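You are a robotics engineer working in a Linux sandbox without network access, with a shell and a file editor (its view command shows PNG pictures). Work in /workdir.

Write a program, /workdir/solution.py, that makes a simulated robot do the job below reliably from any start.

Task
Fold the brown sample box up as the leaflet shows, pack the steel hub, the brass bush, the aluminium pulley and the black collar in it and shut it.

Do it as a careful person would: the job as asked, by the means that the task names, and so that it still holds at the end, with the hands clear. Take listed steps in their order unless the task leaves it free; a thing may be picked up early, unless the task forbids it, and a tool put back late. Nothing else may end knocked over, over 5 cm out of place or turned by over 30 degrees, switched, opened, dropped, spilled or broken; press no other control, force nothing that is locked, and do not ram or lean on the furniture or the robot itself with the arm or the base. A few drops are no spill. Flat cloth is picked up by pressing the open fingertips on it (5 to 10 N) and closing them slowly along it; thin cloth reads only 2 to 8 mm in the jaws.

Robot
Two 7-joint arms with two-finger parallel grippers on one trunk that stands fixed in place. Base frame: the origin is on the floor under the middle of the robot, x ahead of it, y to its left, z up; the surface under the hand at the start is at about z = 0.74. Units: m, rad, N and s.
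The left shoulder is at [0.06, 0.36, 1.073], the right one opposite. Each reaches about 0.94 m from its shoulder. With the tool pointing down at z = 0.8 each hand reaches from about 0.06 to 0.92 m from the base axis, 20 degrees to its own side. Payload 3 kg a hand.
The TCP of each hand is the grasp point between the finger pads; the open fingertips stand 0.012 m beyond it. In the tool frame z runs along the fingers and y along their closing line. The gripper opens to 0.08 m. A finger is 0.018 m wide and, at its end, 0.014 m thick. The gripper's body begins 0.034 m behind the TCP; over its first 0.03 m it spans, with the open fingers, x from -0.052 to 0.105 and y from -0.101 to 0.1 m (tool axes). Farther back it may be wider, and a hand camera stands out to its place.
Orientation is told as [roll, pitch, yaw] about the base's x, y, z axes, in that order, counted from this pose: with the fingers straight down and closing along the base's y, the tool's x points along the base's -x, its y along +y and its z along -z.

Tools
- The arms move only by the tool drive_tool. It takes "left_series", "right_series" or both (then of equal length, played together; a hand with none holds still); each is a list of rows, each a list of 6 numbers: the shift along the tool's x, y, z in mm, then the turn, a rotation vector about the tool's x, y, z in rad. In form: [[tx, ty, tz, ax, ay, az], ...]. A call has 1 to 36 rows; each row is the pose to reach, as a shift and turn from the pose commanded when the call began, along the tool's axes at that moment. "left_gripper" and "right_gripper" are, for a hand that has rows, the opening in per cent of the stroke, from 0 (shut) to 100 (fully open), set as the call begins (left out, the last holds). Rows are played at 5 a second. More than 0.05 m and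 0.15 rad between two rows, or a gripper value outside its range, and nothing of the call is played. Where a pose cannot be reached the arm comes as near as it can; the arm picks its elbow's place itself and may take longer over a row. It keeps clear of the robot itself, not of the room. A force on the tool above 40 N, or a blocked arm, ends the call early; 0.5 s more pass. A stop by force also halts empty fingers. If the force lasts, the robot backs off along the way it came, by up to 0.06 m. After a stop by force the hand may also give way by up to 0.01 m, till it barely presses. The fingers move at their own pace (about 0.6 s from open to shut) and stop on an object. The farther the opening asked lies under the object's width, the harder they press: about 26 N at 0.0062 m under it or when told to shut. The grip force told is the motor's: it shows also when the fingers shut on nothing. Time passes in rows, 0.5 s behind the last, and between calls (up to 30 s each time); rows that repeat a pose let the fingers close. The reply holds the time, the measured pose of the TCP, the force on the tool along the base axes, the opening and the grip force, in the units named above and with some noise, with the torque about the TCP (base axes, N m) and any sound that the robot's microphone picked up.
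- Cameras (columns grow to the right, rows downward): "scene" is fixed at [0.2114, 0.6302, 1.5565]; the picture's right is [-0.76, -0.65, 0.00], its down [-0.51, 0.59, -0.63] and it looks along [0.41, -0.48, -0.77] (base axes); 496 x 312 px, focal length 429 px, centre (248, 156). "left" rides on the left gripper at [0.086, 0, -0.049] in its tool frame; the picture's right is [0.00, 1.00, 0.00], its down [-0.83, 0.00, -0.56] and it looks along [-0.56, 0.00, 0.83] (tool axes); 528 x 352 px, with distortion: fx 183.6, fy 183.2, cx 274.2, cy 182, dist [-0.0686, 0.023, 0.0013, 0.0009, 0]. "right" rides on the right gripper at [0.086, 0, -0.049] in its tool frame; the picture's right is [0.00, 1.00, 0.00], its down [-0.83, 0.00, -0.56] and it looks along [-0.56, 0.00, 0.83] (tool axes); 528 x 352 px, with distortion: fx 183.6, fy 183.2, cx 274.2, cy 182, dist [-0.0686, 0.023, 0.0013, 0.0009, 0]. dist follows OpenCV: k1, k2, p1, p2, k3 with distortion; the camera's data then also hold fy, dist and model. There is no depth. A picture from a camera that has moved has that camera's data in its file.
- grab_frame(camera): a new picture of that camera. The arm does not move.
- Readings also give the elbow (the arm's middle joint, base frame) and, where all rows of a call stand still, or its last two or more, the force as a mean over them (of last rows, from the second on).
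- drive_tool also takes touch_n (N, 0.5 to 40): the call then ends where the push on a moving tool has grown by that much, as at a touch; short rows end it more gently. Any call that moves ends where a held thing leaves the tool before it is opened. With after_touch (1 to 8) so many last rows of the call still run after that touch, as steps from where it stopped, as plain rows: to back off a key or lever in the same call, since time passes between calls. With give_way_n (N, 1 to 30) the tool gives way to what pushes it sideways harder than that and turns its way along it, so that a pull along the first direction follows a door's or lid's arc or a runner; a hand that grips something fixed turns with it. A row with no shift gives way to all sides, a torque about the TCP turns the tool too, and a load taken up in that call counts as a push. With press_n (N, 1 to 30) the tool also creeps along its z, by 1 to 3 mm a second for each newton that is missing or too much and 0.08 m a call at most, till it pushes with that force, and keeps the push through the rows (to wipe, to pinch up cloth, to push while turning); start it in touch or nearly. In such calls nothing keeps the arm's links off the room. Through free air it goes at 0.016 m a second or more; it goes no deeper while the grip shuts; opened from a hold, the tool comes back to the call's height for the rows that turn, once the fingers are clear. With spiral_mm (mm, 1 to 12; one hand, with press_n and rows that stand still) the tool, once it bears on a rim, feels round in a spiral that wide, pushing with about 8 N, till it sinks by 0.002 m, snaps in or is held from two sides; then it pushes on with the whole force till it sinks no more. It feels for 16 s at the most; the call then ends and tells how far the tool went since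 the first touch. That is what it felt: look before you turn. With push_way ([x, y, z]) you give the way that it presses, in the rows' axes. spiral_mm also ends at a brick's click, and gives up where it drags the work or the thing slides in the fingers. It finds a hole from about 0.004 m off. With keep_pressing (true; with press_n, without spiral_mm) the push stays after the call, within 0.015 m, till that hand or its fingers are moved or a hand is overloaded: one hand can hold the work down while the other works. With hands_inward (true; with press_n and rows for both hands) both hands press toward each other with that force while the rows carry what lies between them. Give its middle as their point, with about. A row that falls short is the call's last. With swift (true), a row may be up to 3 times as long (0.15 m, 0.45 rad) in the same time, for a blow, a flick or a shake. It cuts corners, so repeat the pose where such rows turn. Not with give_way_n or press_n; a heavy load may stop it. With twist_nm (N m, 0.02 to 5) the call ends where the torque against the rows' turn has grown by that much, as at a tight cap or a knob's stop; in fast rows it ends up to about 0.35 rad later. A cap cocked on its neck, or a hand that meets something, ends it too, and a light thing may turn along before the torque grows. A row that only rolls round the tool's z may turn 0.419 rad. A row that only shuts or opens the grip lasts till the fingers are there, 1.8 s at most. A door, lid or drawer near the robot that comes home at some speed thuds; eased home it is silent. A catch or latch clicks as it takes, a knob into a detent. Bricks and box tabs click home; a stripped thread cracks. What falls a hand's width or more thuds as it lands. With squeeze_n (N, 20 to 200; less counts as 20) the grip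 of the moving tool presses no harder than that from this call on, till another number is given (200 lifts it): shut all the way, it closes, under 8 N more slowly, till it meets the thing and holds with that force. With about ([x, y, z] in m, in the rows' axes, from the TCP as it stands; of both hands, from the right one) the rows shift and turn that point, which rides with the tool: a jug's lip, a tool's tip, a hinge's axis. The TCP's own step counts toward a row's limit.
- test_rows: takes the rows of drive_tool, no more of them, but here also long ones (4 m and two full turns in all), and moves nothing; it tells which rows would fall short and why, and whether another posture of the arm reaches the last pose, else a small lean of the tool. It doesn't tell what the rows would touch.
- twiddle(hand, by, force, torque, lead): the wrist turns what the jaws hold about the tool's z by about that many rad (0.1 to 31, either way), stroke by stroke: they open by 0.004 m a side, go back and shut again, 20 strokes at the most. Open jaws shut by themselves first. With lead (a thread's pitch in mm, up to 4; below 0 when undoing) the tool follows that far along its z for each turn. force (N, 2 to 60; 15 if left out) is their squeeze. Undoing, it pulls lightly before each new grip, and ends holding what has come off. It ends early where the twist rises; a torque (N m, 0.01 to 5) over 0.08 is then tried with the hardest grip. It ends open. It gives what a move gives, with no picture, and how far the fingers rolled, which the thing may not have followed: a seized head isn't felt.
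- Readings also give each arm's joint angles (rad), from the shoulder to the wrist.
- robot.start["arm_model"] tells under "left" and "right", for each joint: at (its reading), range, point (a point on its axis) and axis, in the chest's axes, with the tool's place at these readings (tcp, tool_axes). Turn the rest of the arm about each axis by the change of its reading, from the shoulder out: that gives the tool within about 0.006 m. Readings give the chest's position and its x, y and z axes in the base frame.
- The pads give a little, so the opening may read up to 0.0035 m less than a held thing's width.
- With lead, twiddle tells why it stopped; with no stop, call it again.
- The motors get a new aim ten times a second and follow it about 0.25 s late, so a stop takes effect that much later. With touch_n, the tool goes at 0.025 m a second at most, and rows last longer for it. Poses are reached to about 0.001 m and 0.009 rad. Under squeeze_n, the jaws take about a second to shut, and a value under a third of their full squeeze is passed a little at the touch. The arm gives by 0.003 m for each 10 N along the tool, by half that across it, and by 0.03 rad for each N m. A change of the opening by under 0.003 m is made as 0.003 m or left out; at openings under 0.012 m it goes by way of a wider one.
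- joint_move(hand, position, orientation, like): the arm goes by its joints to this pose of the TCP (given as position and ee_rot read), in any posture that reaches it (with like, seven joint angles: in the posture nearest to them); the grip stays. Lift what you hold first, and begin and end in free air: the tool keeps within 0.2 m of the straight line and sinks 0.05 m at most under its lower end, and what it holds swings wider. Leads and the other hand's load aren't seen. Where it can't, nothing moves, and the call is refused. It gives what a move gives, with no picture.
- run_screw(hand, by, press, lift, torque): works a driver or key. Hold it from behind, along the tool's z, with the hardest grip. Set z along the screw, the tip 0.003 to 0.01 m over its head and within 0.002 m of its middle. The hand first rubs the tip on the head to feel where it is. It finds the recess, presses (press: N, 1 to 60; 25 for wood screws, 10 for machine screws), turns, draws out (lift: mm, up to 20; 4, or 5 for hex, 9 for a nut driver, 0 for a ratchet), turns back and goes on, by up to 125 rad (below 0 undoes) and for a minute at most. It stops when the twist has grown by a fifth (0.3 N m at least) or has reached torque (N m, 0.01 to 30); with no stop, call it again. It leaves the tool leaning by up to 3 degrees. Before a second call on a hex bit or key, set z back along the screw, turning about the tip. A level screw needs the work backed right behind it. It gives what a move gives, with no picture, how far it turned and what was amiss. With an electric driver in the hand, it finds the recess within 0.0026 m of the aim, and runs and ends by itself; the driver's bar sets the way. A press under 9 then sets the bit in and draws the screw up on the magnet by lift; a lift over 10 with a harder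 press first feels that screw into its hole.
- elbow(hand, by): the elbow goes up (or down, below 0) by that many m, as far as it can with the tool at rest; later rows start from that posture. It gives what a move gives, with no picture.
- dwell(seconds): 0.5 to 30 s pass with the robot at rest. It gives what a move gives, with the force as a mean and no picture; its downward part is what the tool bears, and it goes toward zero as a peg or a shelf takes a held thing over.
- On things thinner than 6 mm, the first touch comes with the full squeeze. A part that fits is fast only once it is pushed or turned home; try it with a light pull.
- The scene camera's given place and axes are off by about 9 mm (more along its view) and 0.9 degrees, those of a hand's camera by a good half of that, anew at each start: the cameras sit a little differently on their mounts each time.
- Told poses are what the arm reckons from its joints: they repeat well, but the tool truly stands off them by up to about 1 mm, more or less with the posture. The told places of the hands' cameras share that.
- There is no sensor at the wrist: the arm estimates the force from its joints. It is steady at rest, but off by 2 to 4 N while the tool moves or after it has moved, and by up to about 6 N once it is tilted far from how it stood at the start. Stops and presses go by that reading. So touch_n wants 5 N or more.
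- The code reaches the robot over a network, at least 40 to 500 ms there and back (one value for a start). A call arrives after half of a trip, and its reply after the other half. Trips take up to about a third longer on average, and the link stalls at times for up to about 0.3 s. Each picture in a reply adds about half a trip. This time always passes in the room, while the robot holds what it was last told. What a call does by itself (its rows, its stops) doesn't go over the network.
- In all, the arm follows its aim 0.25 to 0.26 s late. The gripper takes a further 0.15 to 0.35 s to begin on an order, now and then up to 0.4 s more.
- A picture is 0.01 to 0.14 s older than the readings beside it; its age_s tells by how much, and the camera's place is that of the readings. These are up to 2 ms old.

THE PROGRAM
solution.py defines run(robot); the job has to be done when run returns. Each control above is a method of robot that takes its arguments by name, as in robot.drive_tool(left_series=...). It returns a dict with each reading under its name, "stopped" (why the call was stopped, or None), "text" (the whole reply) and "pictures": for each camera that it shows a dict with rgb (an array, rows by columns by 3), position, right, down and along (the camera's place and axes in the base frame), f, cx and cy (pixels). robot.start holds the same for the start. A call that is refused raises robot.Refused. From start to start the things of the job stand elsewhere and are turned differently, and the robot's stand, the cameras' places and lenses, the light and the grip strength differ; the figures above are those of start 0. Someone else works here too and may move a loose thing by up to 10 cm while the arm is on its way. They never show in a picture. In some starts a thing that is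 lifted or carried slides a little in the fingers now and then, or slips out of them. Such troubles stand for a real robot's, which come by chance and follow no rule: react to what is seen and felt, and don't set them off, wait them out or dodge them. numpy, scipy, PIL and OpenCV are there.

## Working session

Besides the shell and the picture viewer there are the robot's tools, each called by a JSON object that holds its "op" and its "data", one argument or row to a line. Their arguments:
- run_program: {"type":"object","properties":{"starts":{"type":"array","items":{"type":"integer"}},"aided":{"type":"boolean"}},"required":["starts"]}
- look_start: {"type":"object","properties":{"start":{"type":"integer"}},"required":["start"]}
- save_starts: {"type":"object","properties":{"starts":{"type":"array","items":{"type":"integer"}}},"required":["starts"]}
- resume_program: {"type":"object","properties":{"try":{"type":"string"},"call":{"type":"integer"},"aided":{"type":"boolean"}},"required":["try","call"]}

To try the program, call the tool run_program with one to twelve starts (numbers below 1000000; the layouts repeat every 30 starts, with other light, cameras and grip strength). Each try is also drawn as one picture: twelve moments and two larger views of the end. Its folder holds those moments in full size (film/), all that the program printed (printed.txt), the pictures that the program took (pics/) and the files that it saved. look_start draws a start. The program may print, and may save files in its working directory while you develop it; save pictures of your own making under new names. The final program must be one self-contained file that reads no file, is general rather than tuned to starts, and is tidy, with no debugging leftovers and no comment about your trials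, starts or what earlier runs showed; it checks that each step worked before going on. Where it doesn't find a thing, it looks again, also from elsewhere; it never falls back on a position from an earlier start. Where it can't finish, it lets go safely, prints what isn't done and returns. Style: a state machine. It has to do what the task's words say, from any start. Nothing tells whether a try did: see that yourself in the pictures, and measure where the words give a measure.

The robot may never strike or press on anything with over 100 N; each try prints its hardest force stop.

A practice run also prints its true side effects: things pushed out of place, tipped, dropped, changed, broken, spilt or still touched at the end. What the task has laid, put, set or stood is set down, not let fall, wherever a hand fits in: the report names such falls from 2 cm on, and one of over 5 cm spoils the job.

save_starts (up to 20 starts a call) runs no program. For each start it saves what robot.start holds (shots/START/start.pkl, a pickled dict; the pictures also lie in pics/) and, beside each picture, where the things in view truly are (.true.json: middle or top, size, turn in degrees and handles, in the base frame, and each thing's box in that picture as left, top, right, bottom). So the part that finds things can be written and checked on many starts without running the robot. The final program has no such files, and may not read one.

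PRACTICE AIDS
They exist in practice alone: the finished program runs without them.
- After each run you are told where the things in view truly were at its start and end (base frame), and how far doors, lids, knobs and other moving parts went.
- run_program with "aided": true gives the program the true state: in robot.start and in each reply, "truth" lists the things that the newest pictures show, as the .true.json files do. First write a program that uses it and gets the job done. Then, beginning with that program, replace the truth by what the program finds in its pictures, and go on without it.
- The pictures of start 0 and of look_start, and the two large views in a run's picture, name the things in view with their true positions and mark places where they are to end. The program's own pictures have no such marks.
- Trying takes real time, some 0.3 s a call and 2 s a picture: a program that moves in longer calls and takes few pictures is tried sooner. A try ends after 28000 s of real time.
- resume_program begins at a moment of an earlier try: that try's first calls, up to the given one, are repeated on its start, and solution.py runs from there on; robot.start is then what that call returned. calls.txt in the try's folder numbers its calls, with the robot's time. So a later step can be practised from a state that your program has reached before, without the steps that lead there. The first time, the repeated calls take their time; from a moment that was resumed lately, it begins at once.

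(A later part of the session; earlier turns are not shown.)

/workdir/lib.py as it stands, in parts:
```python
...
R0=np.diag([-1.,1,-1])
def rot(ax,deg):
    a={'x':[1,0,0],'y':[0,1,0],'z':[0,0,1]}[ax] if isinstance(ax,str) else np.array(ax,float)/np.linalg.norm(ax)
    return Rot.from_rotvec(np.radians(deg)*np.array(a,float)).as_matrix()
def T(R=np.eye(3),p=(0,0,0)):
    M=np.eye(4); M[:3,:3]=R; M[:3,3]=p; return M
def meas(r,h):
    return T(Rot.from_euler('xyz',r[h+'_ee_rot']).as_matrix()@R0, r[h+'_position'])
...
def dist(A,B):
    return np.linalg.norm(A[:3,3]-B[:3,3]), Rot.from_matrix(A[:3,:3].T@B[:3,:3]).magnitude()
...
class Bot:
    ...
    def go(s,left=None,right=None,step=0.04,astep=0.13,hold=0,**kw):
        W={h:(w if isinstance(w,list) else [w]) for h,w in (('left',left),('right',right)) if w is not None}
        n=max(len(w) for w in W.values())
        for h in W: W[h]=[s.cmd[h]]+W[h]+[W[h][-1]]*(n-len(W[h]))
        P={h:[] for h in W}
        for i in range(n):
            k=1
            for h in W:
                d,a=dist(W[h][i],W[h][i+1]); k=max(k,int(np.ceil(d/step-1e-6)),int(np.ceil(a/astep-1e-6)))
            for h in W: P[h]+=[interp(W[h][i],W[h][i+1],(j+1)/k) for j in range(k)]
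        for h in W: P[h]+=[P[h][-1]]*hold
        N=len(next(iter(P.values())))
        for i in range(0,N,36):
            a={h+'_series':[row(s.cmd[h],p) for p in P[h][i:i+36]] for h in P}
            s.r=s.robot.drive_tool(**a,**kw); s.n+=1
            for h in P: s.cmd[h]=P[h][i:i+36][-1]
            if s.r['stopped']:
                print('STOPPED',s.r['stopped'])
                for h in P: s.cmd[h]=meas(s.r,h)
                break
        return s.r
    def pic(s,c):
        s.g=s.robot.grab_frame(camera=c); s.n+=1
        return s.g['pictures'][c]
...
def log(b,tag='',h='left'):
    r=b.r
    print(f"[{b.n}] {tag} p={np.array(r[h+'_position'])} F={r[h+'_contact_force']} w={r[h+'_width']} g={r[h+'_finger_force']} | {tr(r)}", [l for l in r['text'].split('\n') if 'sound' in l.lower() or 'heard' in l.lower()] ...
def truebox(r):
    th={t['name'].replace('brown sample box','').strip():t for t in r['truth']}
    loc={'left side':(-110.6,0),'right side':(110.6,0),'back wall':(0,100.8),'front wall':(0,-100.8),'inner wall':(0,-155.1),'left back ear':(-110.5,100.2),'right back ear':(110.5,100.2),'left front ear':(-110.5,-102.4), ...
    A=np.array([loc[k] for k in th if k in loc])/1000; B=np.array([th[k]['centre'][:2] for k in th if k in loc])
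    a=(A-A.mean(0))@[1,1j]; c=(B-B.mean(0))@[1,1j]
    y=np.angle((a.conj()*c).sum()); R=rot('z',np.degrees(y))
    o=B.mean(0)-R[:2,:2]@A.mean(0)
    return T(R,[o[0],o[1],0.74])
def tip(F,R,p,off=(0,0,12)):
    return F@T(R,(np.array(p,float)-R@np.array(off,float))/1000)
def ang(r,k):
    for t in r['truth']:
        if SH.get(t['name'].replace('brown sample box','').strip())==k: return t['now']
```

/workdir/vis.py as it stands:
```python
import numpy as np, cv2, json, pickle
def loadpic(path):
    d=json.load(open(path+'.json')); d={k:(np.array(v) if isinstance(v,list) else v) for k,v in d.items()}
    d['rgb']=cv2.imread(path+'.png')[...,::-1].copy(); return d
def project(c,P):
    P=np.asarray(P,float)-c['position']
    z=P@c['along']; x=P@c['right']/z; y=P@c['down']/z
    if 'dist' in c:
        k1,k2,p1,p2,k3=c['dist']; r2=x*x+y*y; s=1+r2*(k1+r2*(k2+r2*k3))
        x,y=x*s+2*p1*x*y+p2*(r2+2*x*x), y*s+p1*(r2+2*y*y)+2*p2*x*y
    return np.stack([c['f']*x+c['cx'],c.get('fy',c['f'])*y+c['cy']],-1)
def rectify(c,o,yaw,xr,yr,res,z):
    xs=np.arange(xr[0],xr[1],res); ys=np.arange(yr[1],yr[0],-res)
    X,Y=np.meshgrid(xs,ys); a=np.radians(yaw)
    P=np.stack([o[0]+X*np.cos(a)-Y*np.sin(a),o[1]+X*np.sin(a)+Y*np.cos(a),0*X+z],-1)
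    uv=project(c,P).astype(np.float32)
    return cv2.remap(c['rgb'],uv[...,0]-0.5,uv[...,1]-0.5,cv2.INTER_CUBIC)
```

{"op": "run_program", "data": {
  "starts": [13],
  "aided": true
}}

```text
start 13: the program ran to its end; ended at 25 s after 17 calls; force stops 0; side effects: none; picture: runs/014_start13/film.png
truly, at the start (base frame, m): brown sample box middle [0.508, 0.151, 0.741], turned 0.0 degrees; steel hub middle [0.575, -0.122, 0.75], turned 137.0 degrees; brown sample box inside top [0.508, 0.153, 0.743], turned 0.0 degrees; brass bush middle [0.431, -0.043, 0.75], turned -177.0 degrees; aluminium pulley middle [0.55, -0.251, 0.75], turned -21.0 degrees; black collar middle [0.46, -0.185, 0.748], turned 71.0 degrees; brown sample box back wall middle [0.508, 0.252, 0.741], turned to -0.0 degrees (shut 90.0, open 0.0); brown sample box right back ear middle [0.618, 0.252, 0.741], turned to 0.0 degrees (shut 90.0, open 0.0); brown sample box right side middle [0.619, 0.152, 0.741], turned to 0.0 degrees (shut 90.0, open 0.0); brown sample box lid middle [0.508, 0.348, 0.741], turned to 0.0 degrees (shut 90.0, open 0.0); brown sample box right lid wing middle [0.608, 0.351, 0.741], turned to 0.0 degrees (shut 90.0, open 0.0); brown sample box left back ear middle [0.398, 0.251, 0.741], turned to 0.0 degrees (shut 90.0, open 0.0); brown sample box left side middle [0.398, 0.151, 0.741], turned to 0.0 degrees (shut 90.0, open 0.0); brown sample box left lid wing middle [0.407, 0.35, 0.741], turned to 0.0 degrees (shut 90.0, open 0.0); brown sample box front wall middle [0.509, 0.051, 0.741], turned to -0.0 degrees (shut 90.0, open 0.0); brown sample box right front ear middle [0.619, 0.049, 0.741], turned to -0.0 degrees (shut 90.0, open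 0.0)
truly, at the end (base frame, m): brown sample box middle [0.519, 0.151, 0.742], turned 1.0 degrees; steel hub middle [0.575, -0.122, 0.75], turned 137.0 degrees; brown sample box inside top [0.519, 0.152, 0.743], turned 1.0 degrees; brass bush middle [0.431, -0.043, 0.75], turned -177.0 degrees; aluminium pulley middle [0.55, -0.251, 0.75], turned -21.0 degrees; black collar middle [0.46, -0.185, 0.748], turned 71.0 degrees; brown sample box left side middle [0.409, 0.149, 0.742], turned to 0.5 degrees (shut 90.0, open 0.0); brown sample box left back ear middle [0.407, 0.249, 0.742], turned to 0.3 degrees (shut 90.0, open 0.0); brown sample box left front ear middle [0.411, 0.046, 0.742], turned to 0.0 degrees (shut 90.0, open 0.0); brown sample box back wall middle [0.518, 0.251, 0.742], turned to 0.0 degrees (shut 90.0, open 0.0); brown sample box front wall middle [0.521, 0.05, 0.742], turned to 0.0 degrees (shut 90.0, open 0.0); brown sample box wall top middle [0.522, 0.023, 0.742], turned to -0.0 degrees (shut 90.0, open 0.0); brown sample box inner wall middle [0.522, -0.004, 0.742], turned to -0.0 degrees (shut 90.0, open 0.0); brown sample box left lid wing middle [0.416, 0.348, 0.742], turned to 0.0 degrees (shut 90.0, open 0.0); brown sample box right side middle [0.63, 0.153, 0.742], turned to 0.1 degrees (shut 90.0, open 0.0); brown sample box lid middle [0.516, 0.347, 0.742], turned to -0.0 degrees (shut 90.0, open 0.0)
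truly, parts that move: brown sample box back wall turns from 90 (shut) to 0 (open) degrees: -0 at the start, -0 to 0.1 on the way, 0 at the end; brown sample box right back ear turns from 90 (shut) to 0 (open) degrees: 0 at the start, 0 to 0 on the way, 0 at the end; brown sample box right side turns from 90 (shut) to 0 (open) degrees: 0 at the start, 0 to 0.1 on the way, 0.1 at the end; brown sample box lid turns from 90 (shut) to 0 (open) degrees: 0 at the start, -0.1 to 0 on the way, -0 at the end; brown sample box right lid wing turns from 90 (shut) to 0 (open) degrees: 0 at the start, 0 to 0 on the way, 0 at the end; brown sample box left back ear turns from 90 (shut) to 0 (open) degrees: 0 at the start, 0 to 0.3 on the way, 0.3 at the end; brown sample box left side turns from 90 (shut) to 0 (open) degrees: 0 at the start, 0 to 7.1 on the way, 0.5 at the end; brown sample box left lid wing turns from 90 (shut) to 0 (open) degrees: 0 at the start, 0 to 0 on the way, 0 at the end
[3] press p=[0.4049 0.1509 0.7535] F=[-2.3, 3.2, 18.5] w=0.0656 g=0.0 | box[0.509, 0.151, 0.741] y0.0 t0 
[4] close p=[0.4052 0.1506 0.7535] F=[-1.4, 2.4, 18.0] w=0.0587 g=3.2 | box[0.511, 0.151, 0.741] y1.0 t0 
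[5] tilt 5 -0.49 p=[0.4072 0.1501 0.7568] F=[-4.0, 0.9, 13.9] w=0.0582 g=1.6 | box[0.512, 0.151, 0.741] y1.0 t0 Ls=7.1 
[6] tilt 9 -0.62 p=[0.4094 0.1503 0.7592] F=[-5.3, -1.3, 13.1] w=0.0566 g=0.1 | box[0.512, 0.151, 0.741] y1.0 t0 
[7] unload p=[0.409  0.1509 0.7621] F=[-0.5, -1.2, -1.3] w=0.0576 g=0.1 | box[0.512, 0.151, 0.742] y1.0 t0 
[8] open p=[0.4088 0.151  0.7629] F=[-0.1, -2.0, 3.0] w=0.0795 g=0.1 | box[0.516, 0.151, 0.741] y1.0 t0 
[9] up p=[0.4084 0.151  0.7977] F=[1.7, -1.4, -0.5] w=0.0795 g=0.0 | box[0.516, 0.151, 0.742] y1.0 t0 
[12] press p=[0.4182 0.1497 0.7535] F=[-4.5, 2.5, 19.8] w=0.0792 g=0.0 | box[0.516, 0.151, 0.741] y1.0 t0 
[13] close p=[0.4185 0.1494 0.7536] F=[-0.2, 0.5, 18.6] w=0.0722 g=9.5 | box[0.517, 0.151, 0.741] y1.0 t0 
[14] tilt 5 -0.57 p=[0.4201 0.149  0.7572] F=[-3.9, -0.2, 13.3] w=0.0678 g=0.0 | box[0.52, 0.151, 0.741] y1.0 t0 Ls=0.5 
[15] unload p=[0.4197 0.1498 0.7603] F=[0.5, -2.0, 0.5] w=0.0686 g=0.1 | box[0.519, 0.151, 0.742] y1.0 t0 Ls=0.5 
[16] open p=[0.4197 0.1497 0.7604] F=[0.7, -1.9, 0.5] w=0.0797 g=0.0 | box[0.519, 0.151, 0.742] y1.0 t0 Ls=0.5 
[17] up p=[0.42   0.1505 0.7955] F=[2.0, -0.9, -1.2] w=0.0797 g=0.0 | box[0.519, 0.151, 0.742] y1.0 t0 Ls=0.5
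```

```bash
cd /workdir; cat > last.sh <<'EOF'
#!/bin/bash
d=$(ls -dt /workdir/runs/*/ | head -1); echo $d; head -${1:-100} $d/printed.txt | cut -c1-220
EOF
chmod +x last.sh; ./last.sh 16
```

```text
/workdir/runs/014_start13/
[3] press p=[0.4049 0.1509 0.7535] F=[-2.3, 3.2, 18.5] w=0.0656 g=0.0 | box[0.509, 0.151, 0.741] y0.0 t0 
[4] close p=[0.4052 0.1506 0.7535] F=[-1.4, 2.4, 18.0] w=0.0587 g=3.2 | box[0.511, 0.151, 0.741] y1.0 t0 
[5] tilt 5 -0.49 p=[0.4072 0.1501 0.7568] F=[-4.0, 0.9, 13.9] w=0.0582 g=1.6 | box[0.512, 0.151, 0.741] y1.0 t0 Ls=7.1 
[6] tilt 9 -0.62 p=[0.4094 0.1503 0.7592] F=[-5.3, -1.3, 13.1] w=0.0566 g=0.1 | box[0.512, 0.151, 0.741] y1.0 t0 
[7] unload p=[0.409  0.1509 0.7621] F=[-0.5, -1.2, -1.3] w=0.0576 g=0.1 | box[0.512, 0.151, 0.742] y1.0 t0 
[8] open p=[0.4088 0.151  0.7629] F=[-0.1, -2.0, 3.0] w=0.0795 g=0.1 | box[0.516, 0.151, 0.741] y1.0 t0 
[9] up p=[0.4084 0.151  0.7977] F=[1.7, -1.4, -0.5] w=0.0795 g=0.0 | box[0.516, 0.151, 0.742] y1.0 t0 
[12] press p=[0.4182 0.1497 0.7535] F=[-4.5, 2.5, 19.8] w=0.0792 g=0.0 | box[0.516, 0.151, 0.741] y1.0 t0 
[13] close p=[0.4185 0.1494 0.7536] F=[-0.2, 0.5, 18.6] w=0.0722 g=9.5 | box[0.517, 0.151, 0.741] y1.0 t0 
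[14] tilt 5 -0.57 p=[0.4201 0.149  0.7572] F=[-3.9, -0.2, 13.3] w=0.0678 g=0.0 | box[0.52, 0.151, 0.741] y1.0 t0 Ls=0.5 
[15] unload p=[0.4197 0.1498 0.7603] F=[0.5, -2.0, 0.5] w=0.0686 g=0.1 | box[0.519, 0.151, 0.742] y1.0 t0 Ls=0.5 
[16] open p=[0.4197 0.1497 0.7604] F=[0.7, -1.9, 0.5] w=0.0797 g=0.0 | box[0.519, 0.151, 0.742] y1.0 t0 Ls=0.5 
[17] up p=[0.42   0.1505 0.7955] F=[2.0, -0.9, -1.2] w=0.0797 g=0.0 | box[0.519, 0.151, 0.742] y1.0 t0 Ls=0.5 
```

```bash
cd /workdir; cat > solution.py <<'EOF'
import sys; sys.path.insert(0,'/workdir')
from lib import *
def run(robot):
    b=Bot(robot)
    def F(): return np.array(b.r['left_mean force'])
    def drag(name,R,off,p,z,w=60):
        B=truebox(b.r)
        P=lambda dx,z: tip(B,R,[p[0]+dx,p[1],z],off)
        b.go(left=P(0,25),left_gripper=w/.8); b.go(left=P(0,z+3),hold=2); f0=F()
        b.go(left=P(0,z-5),step=0.002,hold=2)
        m=np.linalg.inv(B)@meas(b.r,'left')@np.r_[np.array(off)/1000,1]
        print(name,'z',round(m[2]*1000,2),F()-f0,b.r['left_width'])
        for dx in [8,-8]:
            b.go(left=P(dx,z-5),step=0.002,hold=2)
            m=np.linalg.inv(B)@meas(b.r,'left')@np.r_[np.array(off)/1000,1]
            print('   ',dx,round(m[0]*1000-p[0],1),round(m[2]*1000,2),F()-f0,'box',round((truebox(b.r)[0,3]-B[0,3])*1000,1),b.r['left_width'],b.r['left_finger_force'])
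        b.go(left=P(dx,25))
    Y=rot('z',-90)
    drag('card flat',Y@R0,(0,0,12),(0,20),3)
    drag('card outer corner',Y@rot('x',-12)@R0,(0,44,12),(0,20),3)
    drag('table flat',Y@R0,(0,0,12),(0,345),0)
    drag('table outer corner',Y@rot('x',-12)@R0,(0,44,12),(0,345),0)
    # both fingers on the card, then shut
    for name,p,z in [('card',(0,20),3),('table',(0,345),0)]:
        B=truebox(b.r)
        b.go(left=tip(B,Y@R0,[*p,25]),left_gripper=100); b.go(left=tip(B,Y@R0,[*p,z+3]),hold=2); f0=F()
        b.go(left=tip(B,Y@R0,[*p,z-5]),step=0.002,hold=2)
        for w in [77,74,71,68,65,62,59]:
            b.go(left=tip(B,Y@R0,[*p,z-5]),hold=3,left_gripper=w/.8); print(name,w,b.r['left_width'],b.r['left_finger_force'],F()-f0,b.r['left_position'][2])
        b.go(left=tip(B,Y@R0,[*p,25]))
EOF
```

```text
(no output)
```

{"op": "run_program", "data": {
  "starts": [13],
  "aided": true
}}

```text
start 13: the program ran to its end; ended at 77 s after 46 calls; force stops 0; side effects: none; picture: runs/015_start13/film.png
truly, at the start (base frame, m): brown sample box middle [0.508, 0.151, 0.741], turned 0.0 degrees; steel hub middle [0.575, -0.122, 0.75], turned 137.0 degrees; brown sample box inside top [0.508, 0.153, 0.743], turned 0.0 degrees; brass bush middle [0.431, -0.043, 0.75], turned -177.0 degrees; aluminium pulley middle [0.55, -0.251, 0.75], turned -21.0 degrees; black collar middle [0.46, -0.185, 0.748], turned 71.0 degrees; brown sample box back wall middle [0.508, 0.252, 0.741], turned to -0.0 degrees (shut 90.0, open 0.0); brown sample box right back ear middle [0.618, 0.252, 0.741], turned to 0.0 degrees (shut 90.0, open 0.0); brown sample box right side middle [0.619, 0.152, 0.741], turned to 0.0 degrees (shut 90.0, open 0.0); brown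 sample box lid middle [0.508, 0.348, 0.741], turned to 0.0 degrees (shut 90.0, open 0.0); brown sample box right lid wing middle [0.608, 0.351, 0.741], turned to 0.0 degrees (shut 90.0, open 0.0); brown sample box left back ear middle [0.398, 0.251, 0.741], turned to 0.0 degrees (shut 90.0, open 0.0); brown sample box left side middle [0.398, 0.151, 0.741], turned to 0.0 degrees (shut 90.0, open 0.0); brown sample box left lid wing middle [0.407, 0.35, 0.741], turned to 0.0 degrees (shut 90.0, open 0.0); brown sample box front wall middle [0.509, 0.051, 0.741], turned to -0.0 degrees (shut 90.0, open 0.0); brown sample box right front ear middle [0.619, 0.049, 0.741], turned to -0.0 degrees (shut 90.0, open 0.0)
truly, at the end (base frame, m): brown sample box middle [0.498, 0.15, 0.742], turned 0.0 degrees; steel hub middle [0.575, -0.122, 0.75], turned 137.0 degrees; brown sample box inside top [0.498, 0.152, 0.743], turned 0.0 degrees; brass bush middle [0.43, -0.045, 0.75], turned -176.0 degrees; aluminium pulley middle [0.55, -0.251, 0.75], turned -21.0 degrees; black collar middle [0.46, -0.185, 0.748], turned 71.0 degrees; brown sample box lid flap middle [0.499, 0.437, 0.741], turned to 0.0 degrees (shut 90.0, open 0.0); brown sample box lid middle [0.498, 0.346, 0.742], turned to -0.0 degrees (shut 90.0, open 0.0); brown sample box right lid wing middle [0.599, 0.349, 0.742], turned to 0.0 degrees (shut 90.0, open 0.0); brown sample box left lid wing middle [0.398, 0.35, 0.742], turned to 0.0 degrees (shut 90.0, open 0.0); brown sample box back wall middle [0.498, 0.251, 0.742], turned to 0.0 degrees (shut 90.0, open 0.0); brown sample box right back ear middle [0.609, 0.25, 0.742], turned to 0.0 degrees (shut 90.0, open 0.0); brown sample box left back ear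 middle [0.388, 0.251, 0.742], turned to 0.0 degrees (shut 90.0, open 0.0); brown sample box right side middle [0.608, 0.15, 0.742], turned to 0.0 degrees (shut 90.0, open 0.0); brown sample box left side middle [0.387, 0.151, 0.742], turned to 0.0 degrees (shut 90.0, open 0.0); brown sample box inner wall middle [0.497, -0.005, 0.742], turned to 0.0 degrees (shut 90.0, open 0.0)
truly, parts that move: brown sample box back wall turns from 90 (shut) to 0 (open) degrees: -0 at the start, -0 to -0 on the way, 0 at the end; brown sample box right back ear turns from 90 (shut) to 0 (open) degrees: 0 at the start, 0 to 0 on the way, 0 at the end; brown sample box right side turns from 90 (shut) to 0 (open) degrees: 0 at the start, 0 to 0 on the way, 0 at the end; brown sample box lid turns from 90 (shut) to 0 (open) degrees: 0 at the start, 0 to 0 on the way, -0 at the end; brown sample box right lid wing turns from 90 (shut) to 0 (open) degrees: 0 at the start, 0 to 0 on the way, 0 at the end; brown sample box left back ear turns from 90 (shut) to 0 (open) degrees: 0 at the start, 0 to 0 on the way, 0 at the end; brown sample box left side turns from 90 (shut) to 0 (open) degrees: 0 at the start, 0 to 0 on the way, 0 at the end; brown sample box left lid wing turns from 90 (shut) to 0 (open) degrees: 0 at the start, 0 to 0 on the way, 0 at the end
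card flat z 2.8 [-4.94  1.47 13.58] 0.0602
    8 7.8 2.6 [-7.69  1.3  12.93] box 5.4 0.06 0.1
    -8 -5.2 2.9 [ 4.15  0.79 10.43] box -5.0 0.0594 0.1
card outer corner z 2.24 [-3.59  2.84  7.84] 0.0594
    8 8.6 1.84 [-7.25 -1.32  9.92] box 7.6 0.059 0.2
    -8 -4.5 2.12 [ 2.86 -0.58  8.35] box -4.4 0.0603 0.8
table flat z -0.1 [-2.31 -0.38 12.09] 0.0602
    8 8.5 0.0 [-2.13 -1.36 10.69] box 0.0 0.0602 0.6
    -8 -3.2 0.0 [10.57 -2.29  8.07] box 0.0 0.0582 0.2
table outer corner z 0.08 [-6.2  -0.7  14.88] 0.0586
    8 3.2 -0.47 [-16.99   0.94  17.32] box 0.0 0.0565 0.0
    -8 -3.8 0.19 [ 7.63 -2.43  7.94] box -0.0 0.061 2.4
card 77 0.0781 3.1 [-3.7   2.83 12.8 ] 0.7547
card 74 0.0746 0.7 [-3.25  2.5  12.66] 0.7547
card 71 0.0706 0.6 [-1.75  0.33 11.8 ] 0.7546
card 68 0.0683 2.0 [-2.4   1.13 12.31] 0.7546
card 65 0.0659 2.1 [-1.78  0.12 12.35] 0.7546
card 62 0.0622 0.8 [-1.83 -0.53 12.99] 0.7546
card 59 0.0605 3.1 [-1.77  0.52 12.41] 0.7546
table 77 0.0771 0.5 [-4.53 -1.98 13.08] 0.7518
table 74 0.0741 0.0 [-2.04 -1.14 12.08] 0.7518
table 71 0.0714 0.8 [-1.86 -1.31 11.94] 0.7519
table 68 0.0686 0.7 [-1.37 -2.86 11.61] 0.7519
table 65 0.0643 0.0 [-0.95 -2.13 11.67] 0.7519
table 62 0.061 0.0 [-0.25 -0.84 11.62] 0.7519
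table 59 0.0586 1.2 [-1.76 -0.02 11.72] 0.7519
```

```bash
cd /workdir
cat > solution.py <<'EOF'
import sys; sys.path.insert(0,'/workdir')
from lib import *
def run(robot):
    b=Bot(robot)
    b.pic('left'); b.r=robot.dwell(seconds=0.5)
    B=truebox(b.r)
    Rr=rot('z',180)@rot('y',-10)@R0
    H=B@T(rot('z',90),[-0.0865,0,0])
    def pose(u,z): return tip(H,rot('z',180)@R0,[0,u,z],(0,-40,12))
    def pose2(u,z): return tip(H,rot('z',-90)@R0,[0,u,z],(-9,0,12))
    b.go(left=pose2(70,90),left_gripper=15)
    b.go(right=tip(B,Rr,[90,0,150],(8.8,0,12)),right_gripper=100)
    b.go(right=tip(B,Rr,[70,0,8],(8.8,0,12))); b.go(right=tip(B,Rr,[70,0,-3],(8.8,0,12)),step=0.003); log(b,'hold','right')
    b.go(left=pose2(58,10));b.go(left=pose2(52,2),step=0.004)
    def arc(a,r=46.5): return pose2(r*np.cos(np.radians(a))+1.5*np.sin(np.radians(a)),max(2,r*np.sin(np.radians(a))-8))
    b.go(left=[arc(a) for a in range(12,31,3)]); log(b,'30')
    for a in [45,60,75,90,105,120,135]:
        b.go(left=[arc(c,46.5 if c<60 else 45) for c in range(a-15,a+1,5)],hold=1); log(b,f'push {a}')
        p=b.cmd['left']
        b.go(left=[arc(c,49 if c<60 else 47) for c in range(a-5,max(a-60,10),-10)],hold=1); log(b,f'   back')
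        b.go(left=[arc(c,46.5 if c<60 else 45) for c in range(max(a-60,10),a+1,5)])
    b.go(left=pose2(60,30)); log(b,'free')
    b.r=robot.dwell(seconds=20); log(b,'wait')
EOF
```

```text
(no output)
```

{"op": "resume_program", "data": {
  "try": "012_start13",
  "call": 28,
  "aided": true
}}

```text
start 13: the program ran to its end; ended at 136 s after 32 calls; force stops 0; side effects: none; picture: runs/016_start13/film.png
truly, at the start (base frame, m): brown sample box middle [0.508, 0.151, 0.741], turned 0.0 degrees; steel hub middle [0.575, -0.122, 0.75], turned 137.0 degrees; brown sample box inside top [0.508, 0.153, 0.743], turned 0.0 degrees; brass bush middle [0.431, -0.043, 0.75], turned -177.0 degrees; aluminium pulley middle [0.55, -0.251, 0.75], turned -21.0 degrees; black collar middle [0.46, -0.185, 0.748], turned 71.0 degrees; brown sample box back wall middle [0.508, 0.252, 0.741], turned to -0.0 degrees (shut 90.0, open 0.0); brown sample box right back ear middle [0.618, 0.252, 0.741], turned to 0.0 degrees (shut 90.0, open 0.0); brown sample box right side middle [0.619, 0.152, 0.741], turned to 0.0 degrees (shut 90.0, open 0.0); brown sample box lid middle [0.508, 0.348, 0.741], turned to 0.0 degrees (shut 90.0, open 0.0); brown sample box right lid wing middle [0.608, 0.351, 0.741], turned to 0.0 degrees (shut 90.0, open 0.0); brown sample box left back ear middle [0.398, 0.251, 0.741], turned to 0.0 degrees (shut 90.0, open 0.0); brown sample box left side middle [0.398, 0.151, 0.741], turned to 0.0 degrees (shut 90.0, open 0.0); brown sample box left lid wing middle [0.407, 0.35, 0.741], turned to 0.0 degrees (shut 90.0, open 0.0); brown sample box front wall middle [0.509, 0.051, 0.741], turned to -0.0 degrees (shut 90.0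, open 0.0); brown sample box right front ear middle [0.619, 0.049, 0.741], turned to -0.0 degrees (shut 90.0, open 0.0)
truly, at the end (base frame, m): brown sample box middle [0.528, 0.152, 0.742], turned 2.0 degrees; steel hub middle [0.575, -0.122, 0.75], turned 137.0 degrees; brown sample box inside top [0.528, 0.153, 0.743], turned 2.0 degrees; brass bush middle [0.431, -0.043, 0.75], turned -177.0 degrees; aluminium pulley middle [0.55, -0.251, 0.75], turned -21.0 degrees; black collar middle [0.46, -0.185, 0.748], turned 71.0 degrees; brown sample box left side middle [0.418, 0.148, 0.747], turned to 13.6 degrees (shut 90.0, open 0.0); brown sample box left back ear middle [0.415, 0.249, 0.747], turned to 0.0 degrees (shut 90.0, open 0.0); brown sample box left front ear middle [0.421, 0.046, 0.747], turned to 0.0 degrees (shut 90.0, open 0.0); brown sample box back wall middle [0.525, 0.252, 0.742], turned to -0.0 degrees (shut 90.0, open 0.0); brown sample box front wall middle [0.531, 0.051, 0.742], turned to 0.1 degrees (shut 90.0, open 0.0); brown sample box wall top middle [0.532, 0.024, 0.742], turned to 0.0 degrees (shut 90.0, open 0.0); brown sample box inner wall middle [0.533, -0.003, 0.742], turned to 0.0 degrees (shut 90.0, open 0.0); brown sample box left lid wing middle [0.422, 0.348, 0.742], turned to 0.0 degrees (shut 90.0, open 0.0); brown sample box right front ear middle [0.642, 0.053, 0.742], turned to 0.0 degrees (shut 90.0, open 0.0); brown sample box right side middle [0.639, 0.155, 0.742], turned to 0.0 degrees (shut 90.0, open 0.0)
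truly, parts that move: brown sample box back wall turns from 90 (shut) to 0 (open) degrees: -0 at the start, -0 to -0 on the way, -0 at the end; brown sample box right back ear turns from 90 (shut) to 0 (open) degrees: 0 at the start, 0 to 0 on the way, 0 at the end; brown sample box right side turns from 90 (shut) to 0 (open) degrees: 0 at the start, 0 to 0 on the way, 0 at the end; brown sample box lid turns from 90 (shut) to 0 (open) degrees: 0 at the start, 0 to 0 on the way, 0 at the end; brown sample box right lid wing turns from 90 (shut) to 0 (open) degrees: 0 at the start, 0 to 0 on the way, 0 at the end; brown sample box left back ear turns from 90 (shut) to 0 (open) degrees: 0 at the start, 0 to 0 on the way, 0 at the end; brown sample box left side turns from 90 (shut) to 0 (open) degrees: 0 at the start, 0 to 38.9 on the way, 13.6 at the end; brown sample box left lid wing turns from 90 (shut) to 0 (open) degrees: 0 at the start, 0 to 0 on the way, 0 at the end
[5] hold p=[0.5524 0.0152 0.9379] F=[0.1, 2.1, 2.2] w=0.08 g=0.2 | box[0.523, 0.151, 0.742] y1.0 t0 Ls=12.6 
[8] 30 p=[0.386  0.1488 0.7677] F=[-0.3, 0.3, -1.9] w=0.0115 g=0.1 | box[0.527, 0.152, 0.742] y2.0 t0 Ls=13.5 
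[9] push 45 p=[0.3933 0.1487 0.7767] F=[0.4, -1.2, -1.3] w=0.0115 g=0.0 | box[0.527, 0.152, 0.742] y2.0 t0 Ls=13.5 
[10]    back p=[0.3807 0.1483 0.761 ] F=[0.5, -0.1, 1.0] w=0.0115 g=0.1 | box[0.527, 0.152, 0.742] y2.0 t0 Ls=13.5 
[12] push 60 p=[0.4035 0.1488 0.7832] F=[-2.1, -1.8, -0.3] w=0.0115 g=0.0 | box[0.527, 0.152, 0.742] y2.0 t0 Ls=13.5 
[13]    back p=[0.3794 0.1488 0.7563] F=[2.4, -0.4, 2.0] w=0.0115 g=0.1 | box[0.527, 0.152, 0.742] y2.0 t0 Ls=13.5 
[15] push 75 p=[0.4143 0.1494 0.7874] F=[0.6, -1.3, -0.3] w=0.0115 g=0.0 | box[0.528, 0.152, 0.742] y2.0 t0 Ls=13.6 
[16]    back p=[0.3805 0.1487 0.7612] F=[0.6, -0.6, -0.3] w=0.0115 g=0.0 | box[0.528, 0.152, 0.742] y2.0 t0 Ls=13.6 
[18] push 90 p=[0.4255 0.1487 0.7884] F=[0.4, -0.1, -0.3] w=0.0115 g=0.0 | box[0.528, 0.152, 0.742] y2.0 t0 Ls=13.6 
[19]    back p=[0.3858 0.1487 0.772 ] F=[2.0, -0.4, 1.1] w=0.0115 g=0.1 | box[0.528, 0.152, 0.742] y2.0 t0 Ls=13.6 
[21] push 105 p=[0.4377 0.1495 0.7872] F=[0.8, -0.8, 1.1] w=0.0115 g=0.1 | box[0.528, 0.152, 0.742] y2.0 t0 Ls=13.6 
[22]    back p=[0.395  0.1489 0.7821] F=[1.9, -2.2, 0.2] w=0.0115 g=0.2 | box[0.528, 0.152, 0.742] y2.0 t0 Ls=13.6 
[24] push 120 p=[0.4484 0.1498 0.7825] F=[1.2, -1.8, 0.4] w=0.0115 g=0.2 | box[0.528, 0.152, 0.742] y2.0 t0 Ls=13.6 
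[25]    back p=[0.4063 0.1486 0.7869] F=[2.8, -1.2, -0.2] w=0.0115 g=0.1 | box[0.528, 0.152, 0.742] y2.0 t0 Ls=13.6 
[27] push 135 p=[0.4573 0.1502 0.7754] F=[1.7, -1.4, 2.1] w=0.0115 g=0.0 | box[0.528, 0.152, 0.742] y2.0 t0 Ls=13.6 
[28]    back p=[0.4173 0.1492 0.7899] F=[1.9, -1.3, 0.7] w=0.0115 g=0.1 | box[0.528, 0.152, 0.742] y2.0 t0 Ls=13.6 
[30] free p=[0.3672 0.1484 0.7818] F=[3.9, -1.9, -0.5] w=0.0115 g=0.0 | box[0.528, 0.152, 0.742] y2.0 t0 Ls=13.6 
[30] wait p=[0.3672 0.1482 0.7822] F=[1.8, -0.4, 0.4] w=0.0115 g=0.1 | box[0.528, 0.152, 0.742] y2.0 t0 Ls=13.6
```

```bash
cd /workdir; python3 - <<'EOF'
s=open('lib.py').read()
s=s.replace("""                break
        return s.r""","""                break
            for h in P:
                d,a=dist(s.cmd[h],meas(s.r,h))
                if d>0.015 or a>0.1: print('MISSED',h,round(d,4),round(a,3),s.r['text'].split('chest axes')[1][60:],s.r[h+'_joint angles']); raise SystemExit
        return s.r""")
open('lib.py','w').write(s)
s=open('solution.py').read()
s=s.replace("b.go(right=tip(B,Rr,[90,0,150],(8.8,0,12)),right_gripper=100)","b.go(right=[tip(B,rot('z',90)@R0,[50,-150,200]),tip(B,Rr,[90,0,150],(8.8,0,12))],right_gripper=100)")
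open('solution.py','w').write(s)
EOF
```

```text
(no output)
```

{"op": "resume_program", "data": {
  "try": "012_start13",
  "call": 28,
  "aided": true
}}

```text
start 13: the program ran to its end; ended at 87 s after 19 calls; force stops 0; side effects: sample box is still touched; picture: runs/017_start13/film.png
truly, at the start (base frame, m): brown sample box middle [0.508, 0.151, 0.741], turned 0.0 degrees; steel hub middle [0.575, -0.122, 0.75], turned 137.0 degrees; brown sample box inside top [0.508, 0.153, 0.743], turned 0.0 degrees; brass bush middle [0.431, -0.043, 0.75], turned -177.0 degrees; aluminium pulley middle [0.55, -0.251, 0.75], turned -21.0 degrees; black collar middle [0.46, -0.185, 0.748], turned 71.0 degrees; brown sample box back wall middle [0.508, 0.252, 0.741], turned to -0.0 degrees (shut 90.0, open 0.0); brown sample box right back ear middle [0.618, 0.252, 0.741], turned to 0.0 degrees (shut 90.0, open 0.0); brown sample box right side middle [0.619, 0.152, 0.741], turned to 0.0 degrees (shut 90.0, open 0.0); brown sample box lid middle [0.508, 0.348, 0.741], turned to 0.0 degrees (shut 90.0, open 0.0); brown sample box right lid wing middle [0.608, 0.351, 0.741], turned to 0.0 degrees (shut 90.0, open 0.0); brown sample box left back ear middle [0.398, 0.251, 0.741], turned to 0.0 degrees (shut 90.0, open 0.0); brown sample box left side middle [0.398, 0.151, 0.741], turned to 0.0 degrees (shut 90.0, open 0.0); brown sample box left lid wing middle [0.407, 0.35, 0.741], turned to 0.0 degrees (shut 90.0, open 0.0); brown sample box front wall middle [0.509, 0.051, 0.741], turned to -0.0 degrees (shut 90.0, open 0.0); brown sample box right front ear middle [0.619, 0.049, 0.741], turned to -0.0 degrees (shut 90.0, open 0.0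)
truly, at the end (base frame, m): brown sample box middle [0.535, 0.153, 0.741], turned 2.0 degrees; brown sample box inside top [0.535, 0.154, 0.743], turned 2.0 degrees; brass bush middle [0.431, -0.043, 0.75], turned -177.0 degrees; black collar middle [0.46, -0.185, 0.748], turned 71.0 degrees; brown sample box left side middle [0.426, 0.15, 0.748], turned to 16.6 degrees (shut 90.0, open 0.0); brown sample box right side middle [0.646, 0.156, 0.742], turned to 1.0 degrees (shut 90.0, open 0.0); brown sample box left back ear middle [0.423, 0.25, 0.748], turned to 0.0 degrees (shut 90.0, open 0.0); brown sample box left front ear middle [0.429, 0.047, 0.748], turned to 0.0 degrees (shut 90.0, open 0.0); brown sample box front wall middle [0.538, 0.052, 0.742], turned to 0.1 degrees (shut 90.0, open 0.0); brown sample box back wall middle [0.533, 0.253, 0.742], turned to 0.0 degrees (shut 90.0, open 0.0); brown sample box right front ear middle [0.649, 0.053, 0.742], turned to 0.0 degrees (shut 90.0, open 0.0); brown sample box right back ear middle [0.643, 0.256, 0.742], turned to 0.1 degrees (shut 90.0, open 0.0); brown sample box wall top middle [0.539, 0.025, 0.742], turned to 0.0 degrees (shut 90.0, open 0.0); brown sample box inner wall middle [0.539, -0.002, 0.742], turned to 0.0 degrees (shut 90.0, open 0.0); brown sample box lid middle [0.53, 0.349, 0.742], turned to -0.0 degrees (shut 90.0, open 0.0); brown sample box left lid wing middle [0.43, 0.349, 0.742], turned to 0.1 degrees (shut 90.0, open 0.0)
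truly, parts that move: brown sample box back wall turns from 90 (shut) to 0 (open) degrees: -0 at the start, -0 to -0 on the way, 0 at the end; brown sample box right back ear turns from 90 (shut) to 0 (open) degrees: 0 at the start, 0 to 0.1 on the way, 0.1 at the end; brown sample box right side turns from 90 (shut) to 0 (open) degrees: 0 at the start, 0 to 1.1 on the way, 1 at the end; brown sample box lid turns from 90 (shut) to 0 (open) degrees: 0 at the start, 0 to 0 on the way, -0 at the end; brown sample box right lid wing turns from 90 (shut) to 0 (open) degrees: 0 at the start, 0 to 0 on the way, 0 at the end; brown sample box left back ear turns from 90 (shut) to 0 (open) degrees: 0 at the start, 0 to 0 on the way, 0 at the end; brown sample box left side turns from 90 (shut) to 0 (open) degrees: 0 at the start, 0 to 38 on the way, 16.6 at the end; brown sample box left lid wing turns from 90 (shut) to 0 (open) degrees: 0 at the start, 0 to 0.1 on the way, 0.1 at the end
[5] hold p=[0.5868 0.153  0.7572] F=[-2.7, -0.1, 13.2] w=0.08 g=0.0 | box[0.523, 0.152, 0.741] y1.0 t0 Ls=12.6 
[8] 30 p=[0.3843 0.149  0.7665] F=[-2.3, -0.3, -1.7] w=0.0115 g=0.0 | box[0.524, 0.152, 0.741] y1.0 t0 Ls=25.0 
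[9] push 45 p=[0.3911 0.149  0.776 ] F=[-3.9, -2.2, -1.9] w=0.0115 g=0.0 | box[0.525, 0.153, 0.742] y1.0 t0 Ls=38.0 
[10]    back p=[0.3811 0.1484 0.7609] F=[2.1, -2.2, -1.1] w=0.0115 g=0.1 | box[0.525, 0.153, 0.741] y1.0 t0 Ls=17.7 Rs=1.1 
[12] push 60 p=[0.4039 0.1487 0.7829] F=[0.1, -1.1, -0.2] w=0.0115 g=0.1 | box[0.535, 0.153, 0.741] y1.0 t0 Ls=16.6 Rs=1.0 
[13]    back p=[0.3793 0.1484 0.757 ] F=[-0.5, -1.0, 1.8] w=0.0115 g=0.0 | box[0.535, 0.153, 0.741] y2.0 t0 Ls=16.6 Rs=1.0 
[15] push 75 p=[0.4062 0.1484 0.7846] F=[1.4, -2.0, -0.7] w=0.0115 g=0.1 | box[0.535, 0.153, 0.741] y2.0 t0 Ls=16.6 Rs=1.0 
[16]    back p=[0.3722 0.1484 0.7579] F=[0.3, -0.9, 1.6] w=0.0115 g=0.0 | box[0.535, 0.153, 0.741] y2.0 t0 Ls=16.6 Rs=1.0 
MISSED left 0.0205 0.004 , 1.0]] [0.117, 0.307, 0.328, 2.658, -0.464, 0.215, 0.901]
```

```bash
cd /workdir; cat > solution.py <<'EOF'
import sys; sys.path.insert(0,'/workdir')
from lib import *
def run(robot):
    b=Bot(robot)
    b.pic('left'); b.r=robot.dwell(seconds=0.5)
    def frame():
        B=truebox(b.r); return B@T(rot('z',90),[-0.0865,0,0])
    def lift(w0,dw,zp,t0,tilts,gmin):
        H=frame(); L=48.5*np.cos(np.radians(ang(b.r,'Ls')))
        uc=L+2-w0/2
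        def pose(z,tilt,w):
            return tip(H,rot('x',tilt)@rot('z',180)@R0,[0,uc-w0/2-10,z],(0,w/2+12,12))
        b.go(left=pose(25,t0,w0-4),left_gripper=w0/.8)
        b.go(left=pose(7,t0,w0-4)); b.go(left=pose(zp,t0,w0-4),step=0.002,hold=1); log(b,'press')
        wc=w0-dw
        b.go(left=pose(zp,t0,w0-4),hold=2,left_gripper=wc/.8); log(b,'close')
        for t in tilts:
            kw={}; w=b.r['left_width']*1000
            if b.r['left_finger_force']<gmin: wc-=3; kw=dict(left_gripper=wc/.8); w-=1
            b.go(left=pose(zp,t,w),astep=0.03,**kw); log(b,f'tilt {t} {b.r["left_ft_torque"][1]}')
        b.go(left=pose(4.5,t,w)); log(b,'unload')
        b.go(left=pose(4.5,t,w),hold=2,left_gripper=100); log(b,'open')
        b.go(left=pose(40,t,w)); log(b,'up')
    lift(79,7,-4,-1,[4,8,12,15,18,21,24,27],6)
    if ang(b.r,'Ls')<22: return
    H=frame()
    def pose(u,z,a=0): return tip(H@T(rot('x',a),[0,0,.0015]),rot('z',180)@R0,[0,u,z-1.5])
    b.go(left=pose(20,60),left_gripper=100); b.go(left=pose(20,6.5)); log(b,'around')
    for w in [50,35,20,8,0]:
        b.go(left=pose(max(0,w/2-5),6.5),left_gripper=w/.8,hold=2); log(b,f'w {w}')
    b.go(left=pose(0,6.5),left_gripper=40,hold=2); log(b,'open')
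    b.go(left=pose(0,6.5),left_gripper=80,hold=2); log(b,'open')
EOF
```

```text
(no output)
```

{"op": "resume_program", "data": {
  "try": "012_start13",
  "call": 28,
  "aided": true
}}

```text
start 13: the program ran to its end; ended at 90 s after 26 calls; force stops 0; side effects: none; picture: runs/018_start13/film.png
truly, at the start (base frame, m): brown sample box middle [0.508, 0.151, 0.741], turned 0.0 degrees; steel hub middle [0.575, -0.122, 0.75], turned 137.0 degrees; brown sample box inside top [0.508, 0.153, 0.743], turned 0.0 degrees; brass bush middle [0.431, -0.043, 0.75], turned -177.0 degrees; aluminium pulley middle [0.55, -0.251, 0.75], turned -21.0 degrees; black collar middle [0.46, -0.185, 0.748], turned 71.0 degrees; brown sample box back wall middle [0.508, 0.252, 0.741], turned to -0.0 degrees (shut 90.0, open 0.0); brown sample box right back ear middle [0.618, 0.252, 0.741], turned to 0.0 degrees (shut 90.0, open 0.0); brown sample box right side middle [0.619, 0.152, 0.741], turned to 0.0 degrees (shut 90.0, open 0.0); brown sample box lid middle [0.508, 0.348, 0.741], turned to 0.0 degrees (shut 90.0, open 0.0); brown sample box right lid wing middle [0.608, 0.351, 0.741], turned to 0.0 degrees (shut 90.0, open 0.0); brown sample box left back ear middle [0.398, 0.251, 0.741], turned to 0.0 degrees (shut 90.0, open 0.0); brown sample box left side middle [0.398, 0.151, 0.741], turned to 0.0 degrees (shut 90.0, open 0.0); brown sample box left lid wing middle [0.407, 0.35, 0.741], turned to 0.0 degrees (shut 90.0, open 0.0); brown sample box front wall middle [0.509, 0.051, 0.741], turned to -0.0 degrees (shut 90.0, open 0.0); brown sample box right front ear middle [0.619, 0.049, 0.741], turned to -0.0 degrees (shut 90.0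, open 0.0)
truly, at the end (base frame, m): brown sample box middle [0.553, 0.154, 0.742], turned 3.0 degrees; steel hub middle [0.575, -0.122, 0.75], turned 137.0 degrees; brown sample box inside top [0.553, 0.156, 0.743], turned 3.0 degrees; brass bush middle [0.431, -0.043, 0.75], turned -177.0 degrees; aluminium pulley middle [0.55, -0.251, 0.75], turned -21.0 degrees; black collar middle [0.46, -0.185, 0.748], turned 71.0 degrees; brown sample box left side middle [0.448, 0.148, 0.757], turned to 39.7 degrees (shut 90.0, open 0.0); brown sample box left front ear middle [0.454, 0.046, 0.757], turned to 0.0 degrees (shut 90.0, open 0.0); brown sample box left back ear middle [0.443, 0.248, 0.757], turned to 0.0 degrees (shut 90.0, open 0.0); brown sample box front wall middle [0.559, 0.053, 0.742], turned to 0.0 degrees (shut 90.0, open 0.0); brown sample box back wall middle [0.548, 0.255, 0.742], turned to -0.0 degrees (shut 90.0, open 0.0); brown sample box wall top middle [0.56, 0.026, 0.741], turned to 0.0 degrees (shut 90.0, open 0.0); brown sample box inner wall middle [0.562, -0.001, 0.742], turned to 0.0 degrees (shut 90.0, open 0.0); brown sample box left lid wing middle [0.442, 0.348, 0.742], turned to 0.0 degrees (shut 90.0, open 0.0); brown sample box right side middle [0.664, 0.16, 0.742], turned to 0.1 degrees (shut 90.0, open 0.0); brown sample box lid middle [0.543, 0.35, 0.741], turned to 0.0 degrees (shut 90.0, open 0.0)
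truly, parts that move: brown sample box back wall turns from 90 (shut) to 0 (open) degrees: -0 at the start, -0 to -0 on the way, -0 at the end; brown sample box right back ear turns from 90 (shut) to 0 (open) degrees: 0 at the start, 0 to 0 on the way, 0 at the end; brown sample box right side turns from 90 (shut) to 0 (open) degrees: 0 at the start, 0 to 0.1 on the way, 0.1 at the end; brown sample box lid turns from 90 (shut) to 0 (open) degrees: 0 at the start, 0 to 0 on the way, 0 at the end; brown sample box right lid wing turns from 90 (shut) to 0 (open) degrees: 0 at the start, 0 to 0 on the way, 0 at the end; brown sample box left back ear turns from 90 (shut) to 0 (open) degrees: 0 at the start, 0 to 0 on the way, 0 at the end; brown sample box left side turns from 90 (shut) to 0 (open) degrees: 0 at the start, 0 to 70.5 on the way, 39.7 at the end; brown sample box left lid wing turns from 90 (shut) to 0 (open) degrees: 0 at the start, 0 to 0 on the way, 0 at the end
[4] press p=[0.4266 0.1491 0.7534] F=[-4.5, 1.9, 19.8] w=0.0781 g=0.1 | box[0.523, 0.151, 0.741] y1.0 t0 Ls=12.6 
[5] close p=[0.4264 0.1488 0.7535] F=[-3.7, -0.3, 18.6] w=0.0755 g=9.5 | box[0.522, 0.151, 0.741] y1.0 t0 Ls=12.5 
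[6] tilt 4 -0.45 p=[0.4282 0.1488 0.7572] F=[-1.9, 0.2, 10.8] w=0.0746 g=7.7 | box[0.522, 0.151, 0.741] y1.0 t0 Ls=20.9 
[7] tilt 8 -0.6 p=[0.4295 0.1487 0.7595] F=[-2.8, -1.4, 10.8] w=0.0736 g=5.3 | box[0.522, 0.151, 0.741] y1.0 t0 Ls=27.3 
[8] tilt 12 -0.5 p=[0.4318 0.1487 0.7632] F=[-2.5, -0.5, 14.4] w=0.0715 g=8.3 | box[0.522, 0.151, 0.741] y1.0 t0 Ls=35.8 
[9] tilt 15 -0.3 p=[0.4335 0.1488 0.7649] F=[-0.5, -1.7, 12.9] w=0.0704 g=4.8 | box[0.522, 0.151, 0.741] y1.0 t0 Ls=40.8 
[10] tilt 18 -0.58 p=[0.4361 0.1488 0.7673] F=[-5.0, 0.3, 16.0] w=0.0683 g=5.0 | box[0.522, 0.151, 0.741] y1.0 t0 Ls=47.7 
[11] tilt 21 -0.41 p=[0.4383 0.1488 0.7693] F=[-4.7, -2.1, 17.2] w=0.0661 g=7.4 | box[0.522, 0.151, 0.741] y1.0 t0 Ls=53.5 
[12] tilt 24 -0.65 p=[0.4407 0.1491 0.7707] F=[-4.3, -2.1, 15.0] w=0.0642 g=2.7 | box[0.523, 0.151, 0.741] y1.0 t0 Ls=59.0 
[13] tilt 27 -0.5 p=[0.4433 0.1489 0.7724] F=[-4.9, -0.6, 18.1] w=0.0614 g=3.4 | box[0.523, 0.151, 0.741] y1.0 t0 Ls=65.7 
[14] unload p=[0.4425 0.1495 0.7742] F=[1.3, -2.2, -0.3] w=0.0602 g=0.1 | box[0.532, 0.152, 0.742] y2.0 t0 Ls=31.5 
[15] open p=[0.4419 0.1487 0.7768] F=[-0.5, -2.6, 6.5] w=0.0789 g=0.0 | box[0.539, 0.152, 0.741] y2.0 t0 Ls=31.5 
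[16] up p=[0.4421 0.1497 0.8095] F=[0.8, -2.2, -1.3] w=0.08 g=0.0 | box[0.539, 0.152, 0.742] y2.0 t0 Ls=31.5 
[18] around p=[0.4337 0.147  0.7585] F=[0.1, -1.1, 0.8] w=0.08 g=0.0 | box[0.539, 0.152, 0.742] y2.0 t0 Ls=31.5 
[19] w 50 p=[0.4338 0.1472 0.7586] F=[-0.1, -0.6, 0.6] w=0.0499 g=0.0 | box[0.539, 0.152, 0.742] y2.0 t0 Ls=31.5 
[20] w 35 p=[0.4413 0.1472 0.7581] F=[-0.2, -0.5, 1.0] w=0.035 g=0.6 | box[0.55, 0.153, 0.742] y3.0 t0 Ls=31.7 
[21] w 20 p=[0.4488 0.1473 0.7596] F=[-0.3, -1.2, 1.6] w=0.021 g=2.5 | box[0.55, 0.153, 0.741] y3.0 t0 Ls=45.7 
[22] w 8 p=[0.4552 0.1477 0.7601] F=[0.6, 0.6, 4.8] w=0.0086 g=10.5 | box[0.548, 0.153, 0.741] y3.0 t0 Ls=70.3 
[23] w 0 p=[0.4552 0.1477 0.7601] F=[0.7, 0.8, 4.8] w=0.0086 g=10.2 | box[0.548, 0.153, 0.741] y3.0 t0 Ls=70.5 
[24] open p=[0.4552 0.1479 0.7602] F=[-0.3, -0.3, -0.5] w=0.032 g=0.0 | box[0.553, 0.154, 0.742] y3.0 t0 Ls=42.0 
[25] open p=[0.4552 0.1479 0.7602] F=[-0.4, -0.3, -0.2] w=0.064 g=0.1 | box[0.553, 0.154, 0.742] y3.0 t0 Ls=39.7
```

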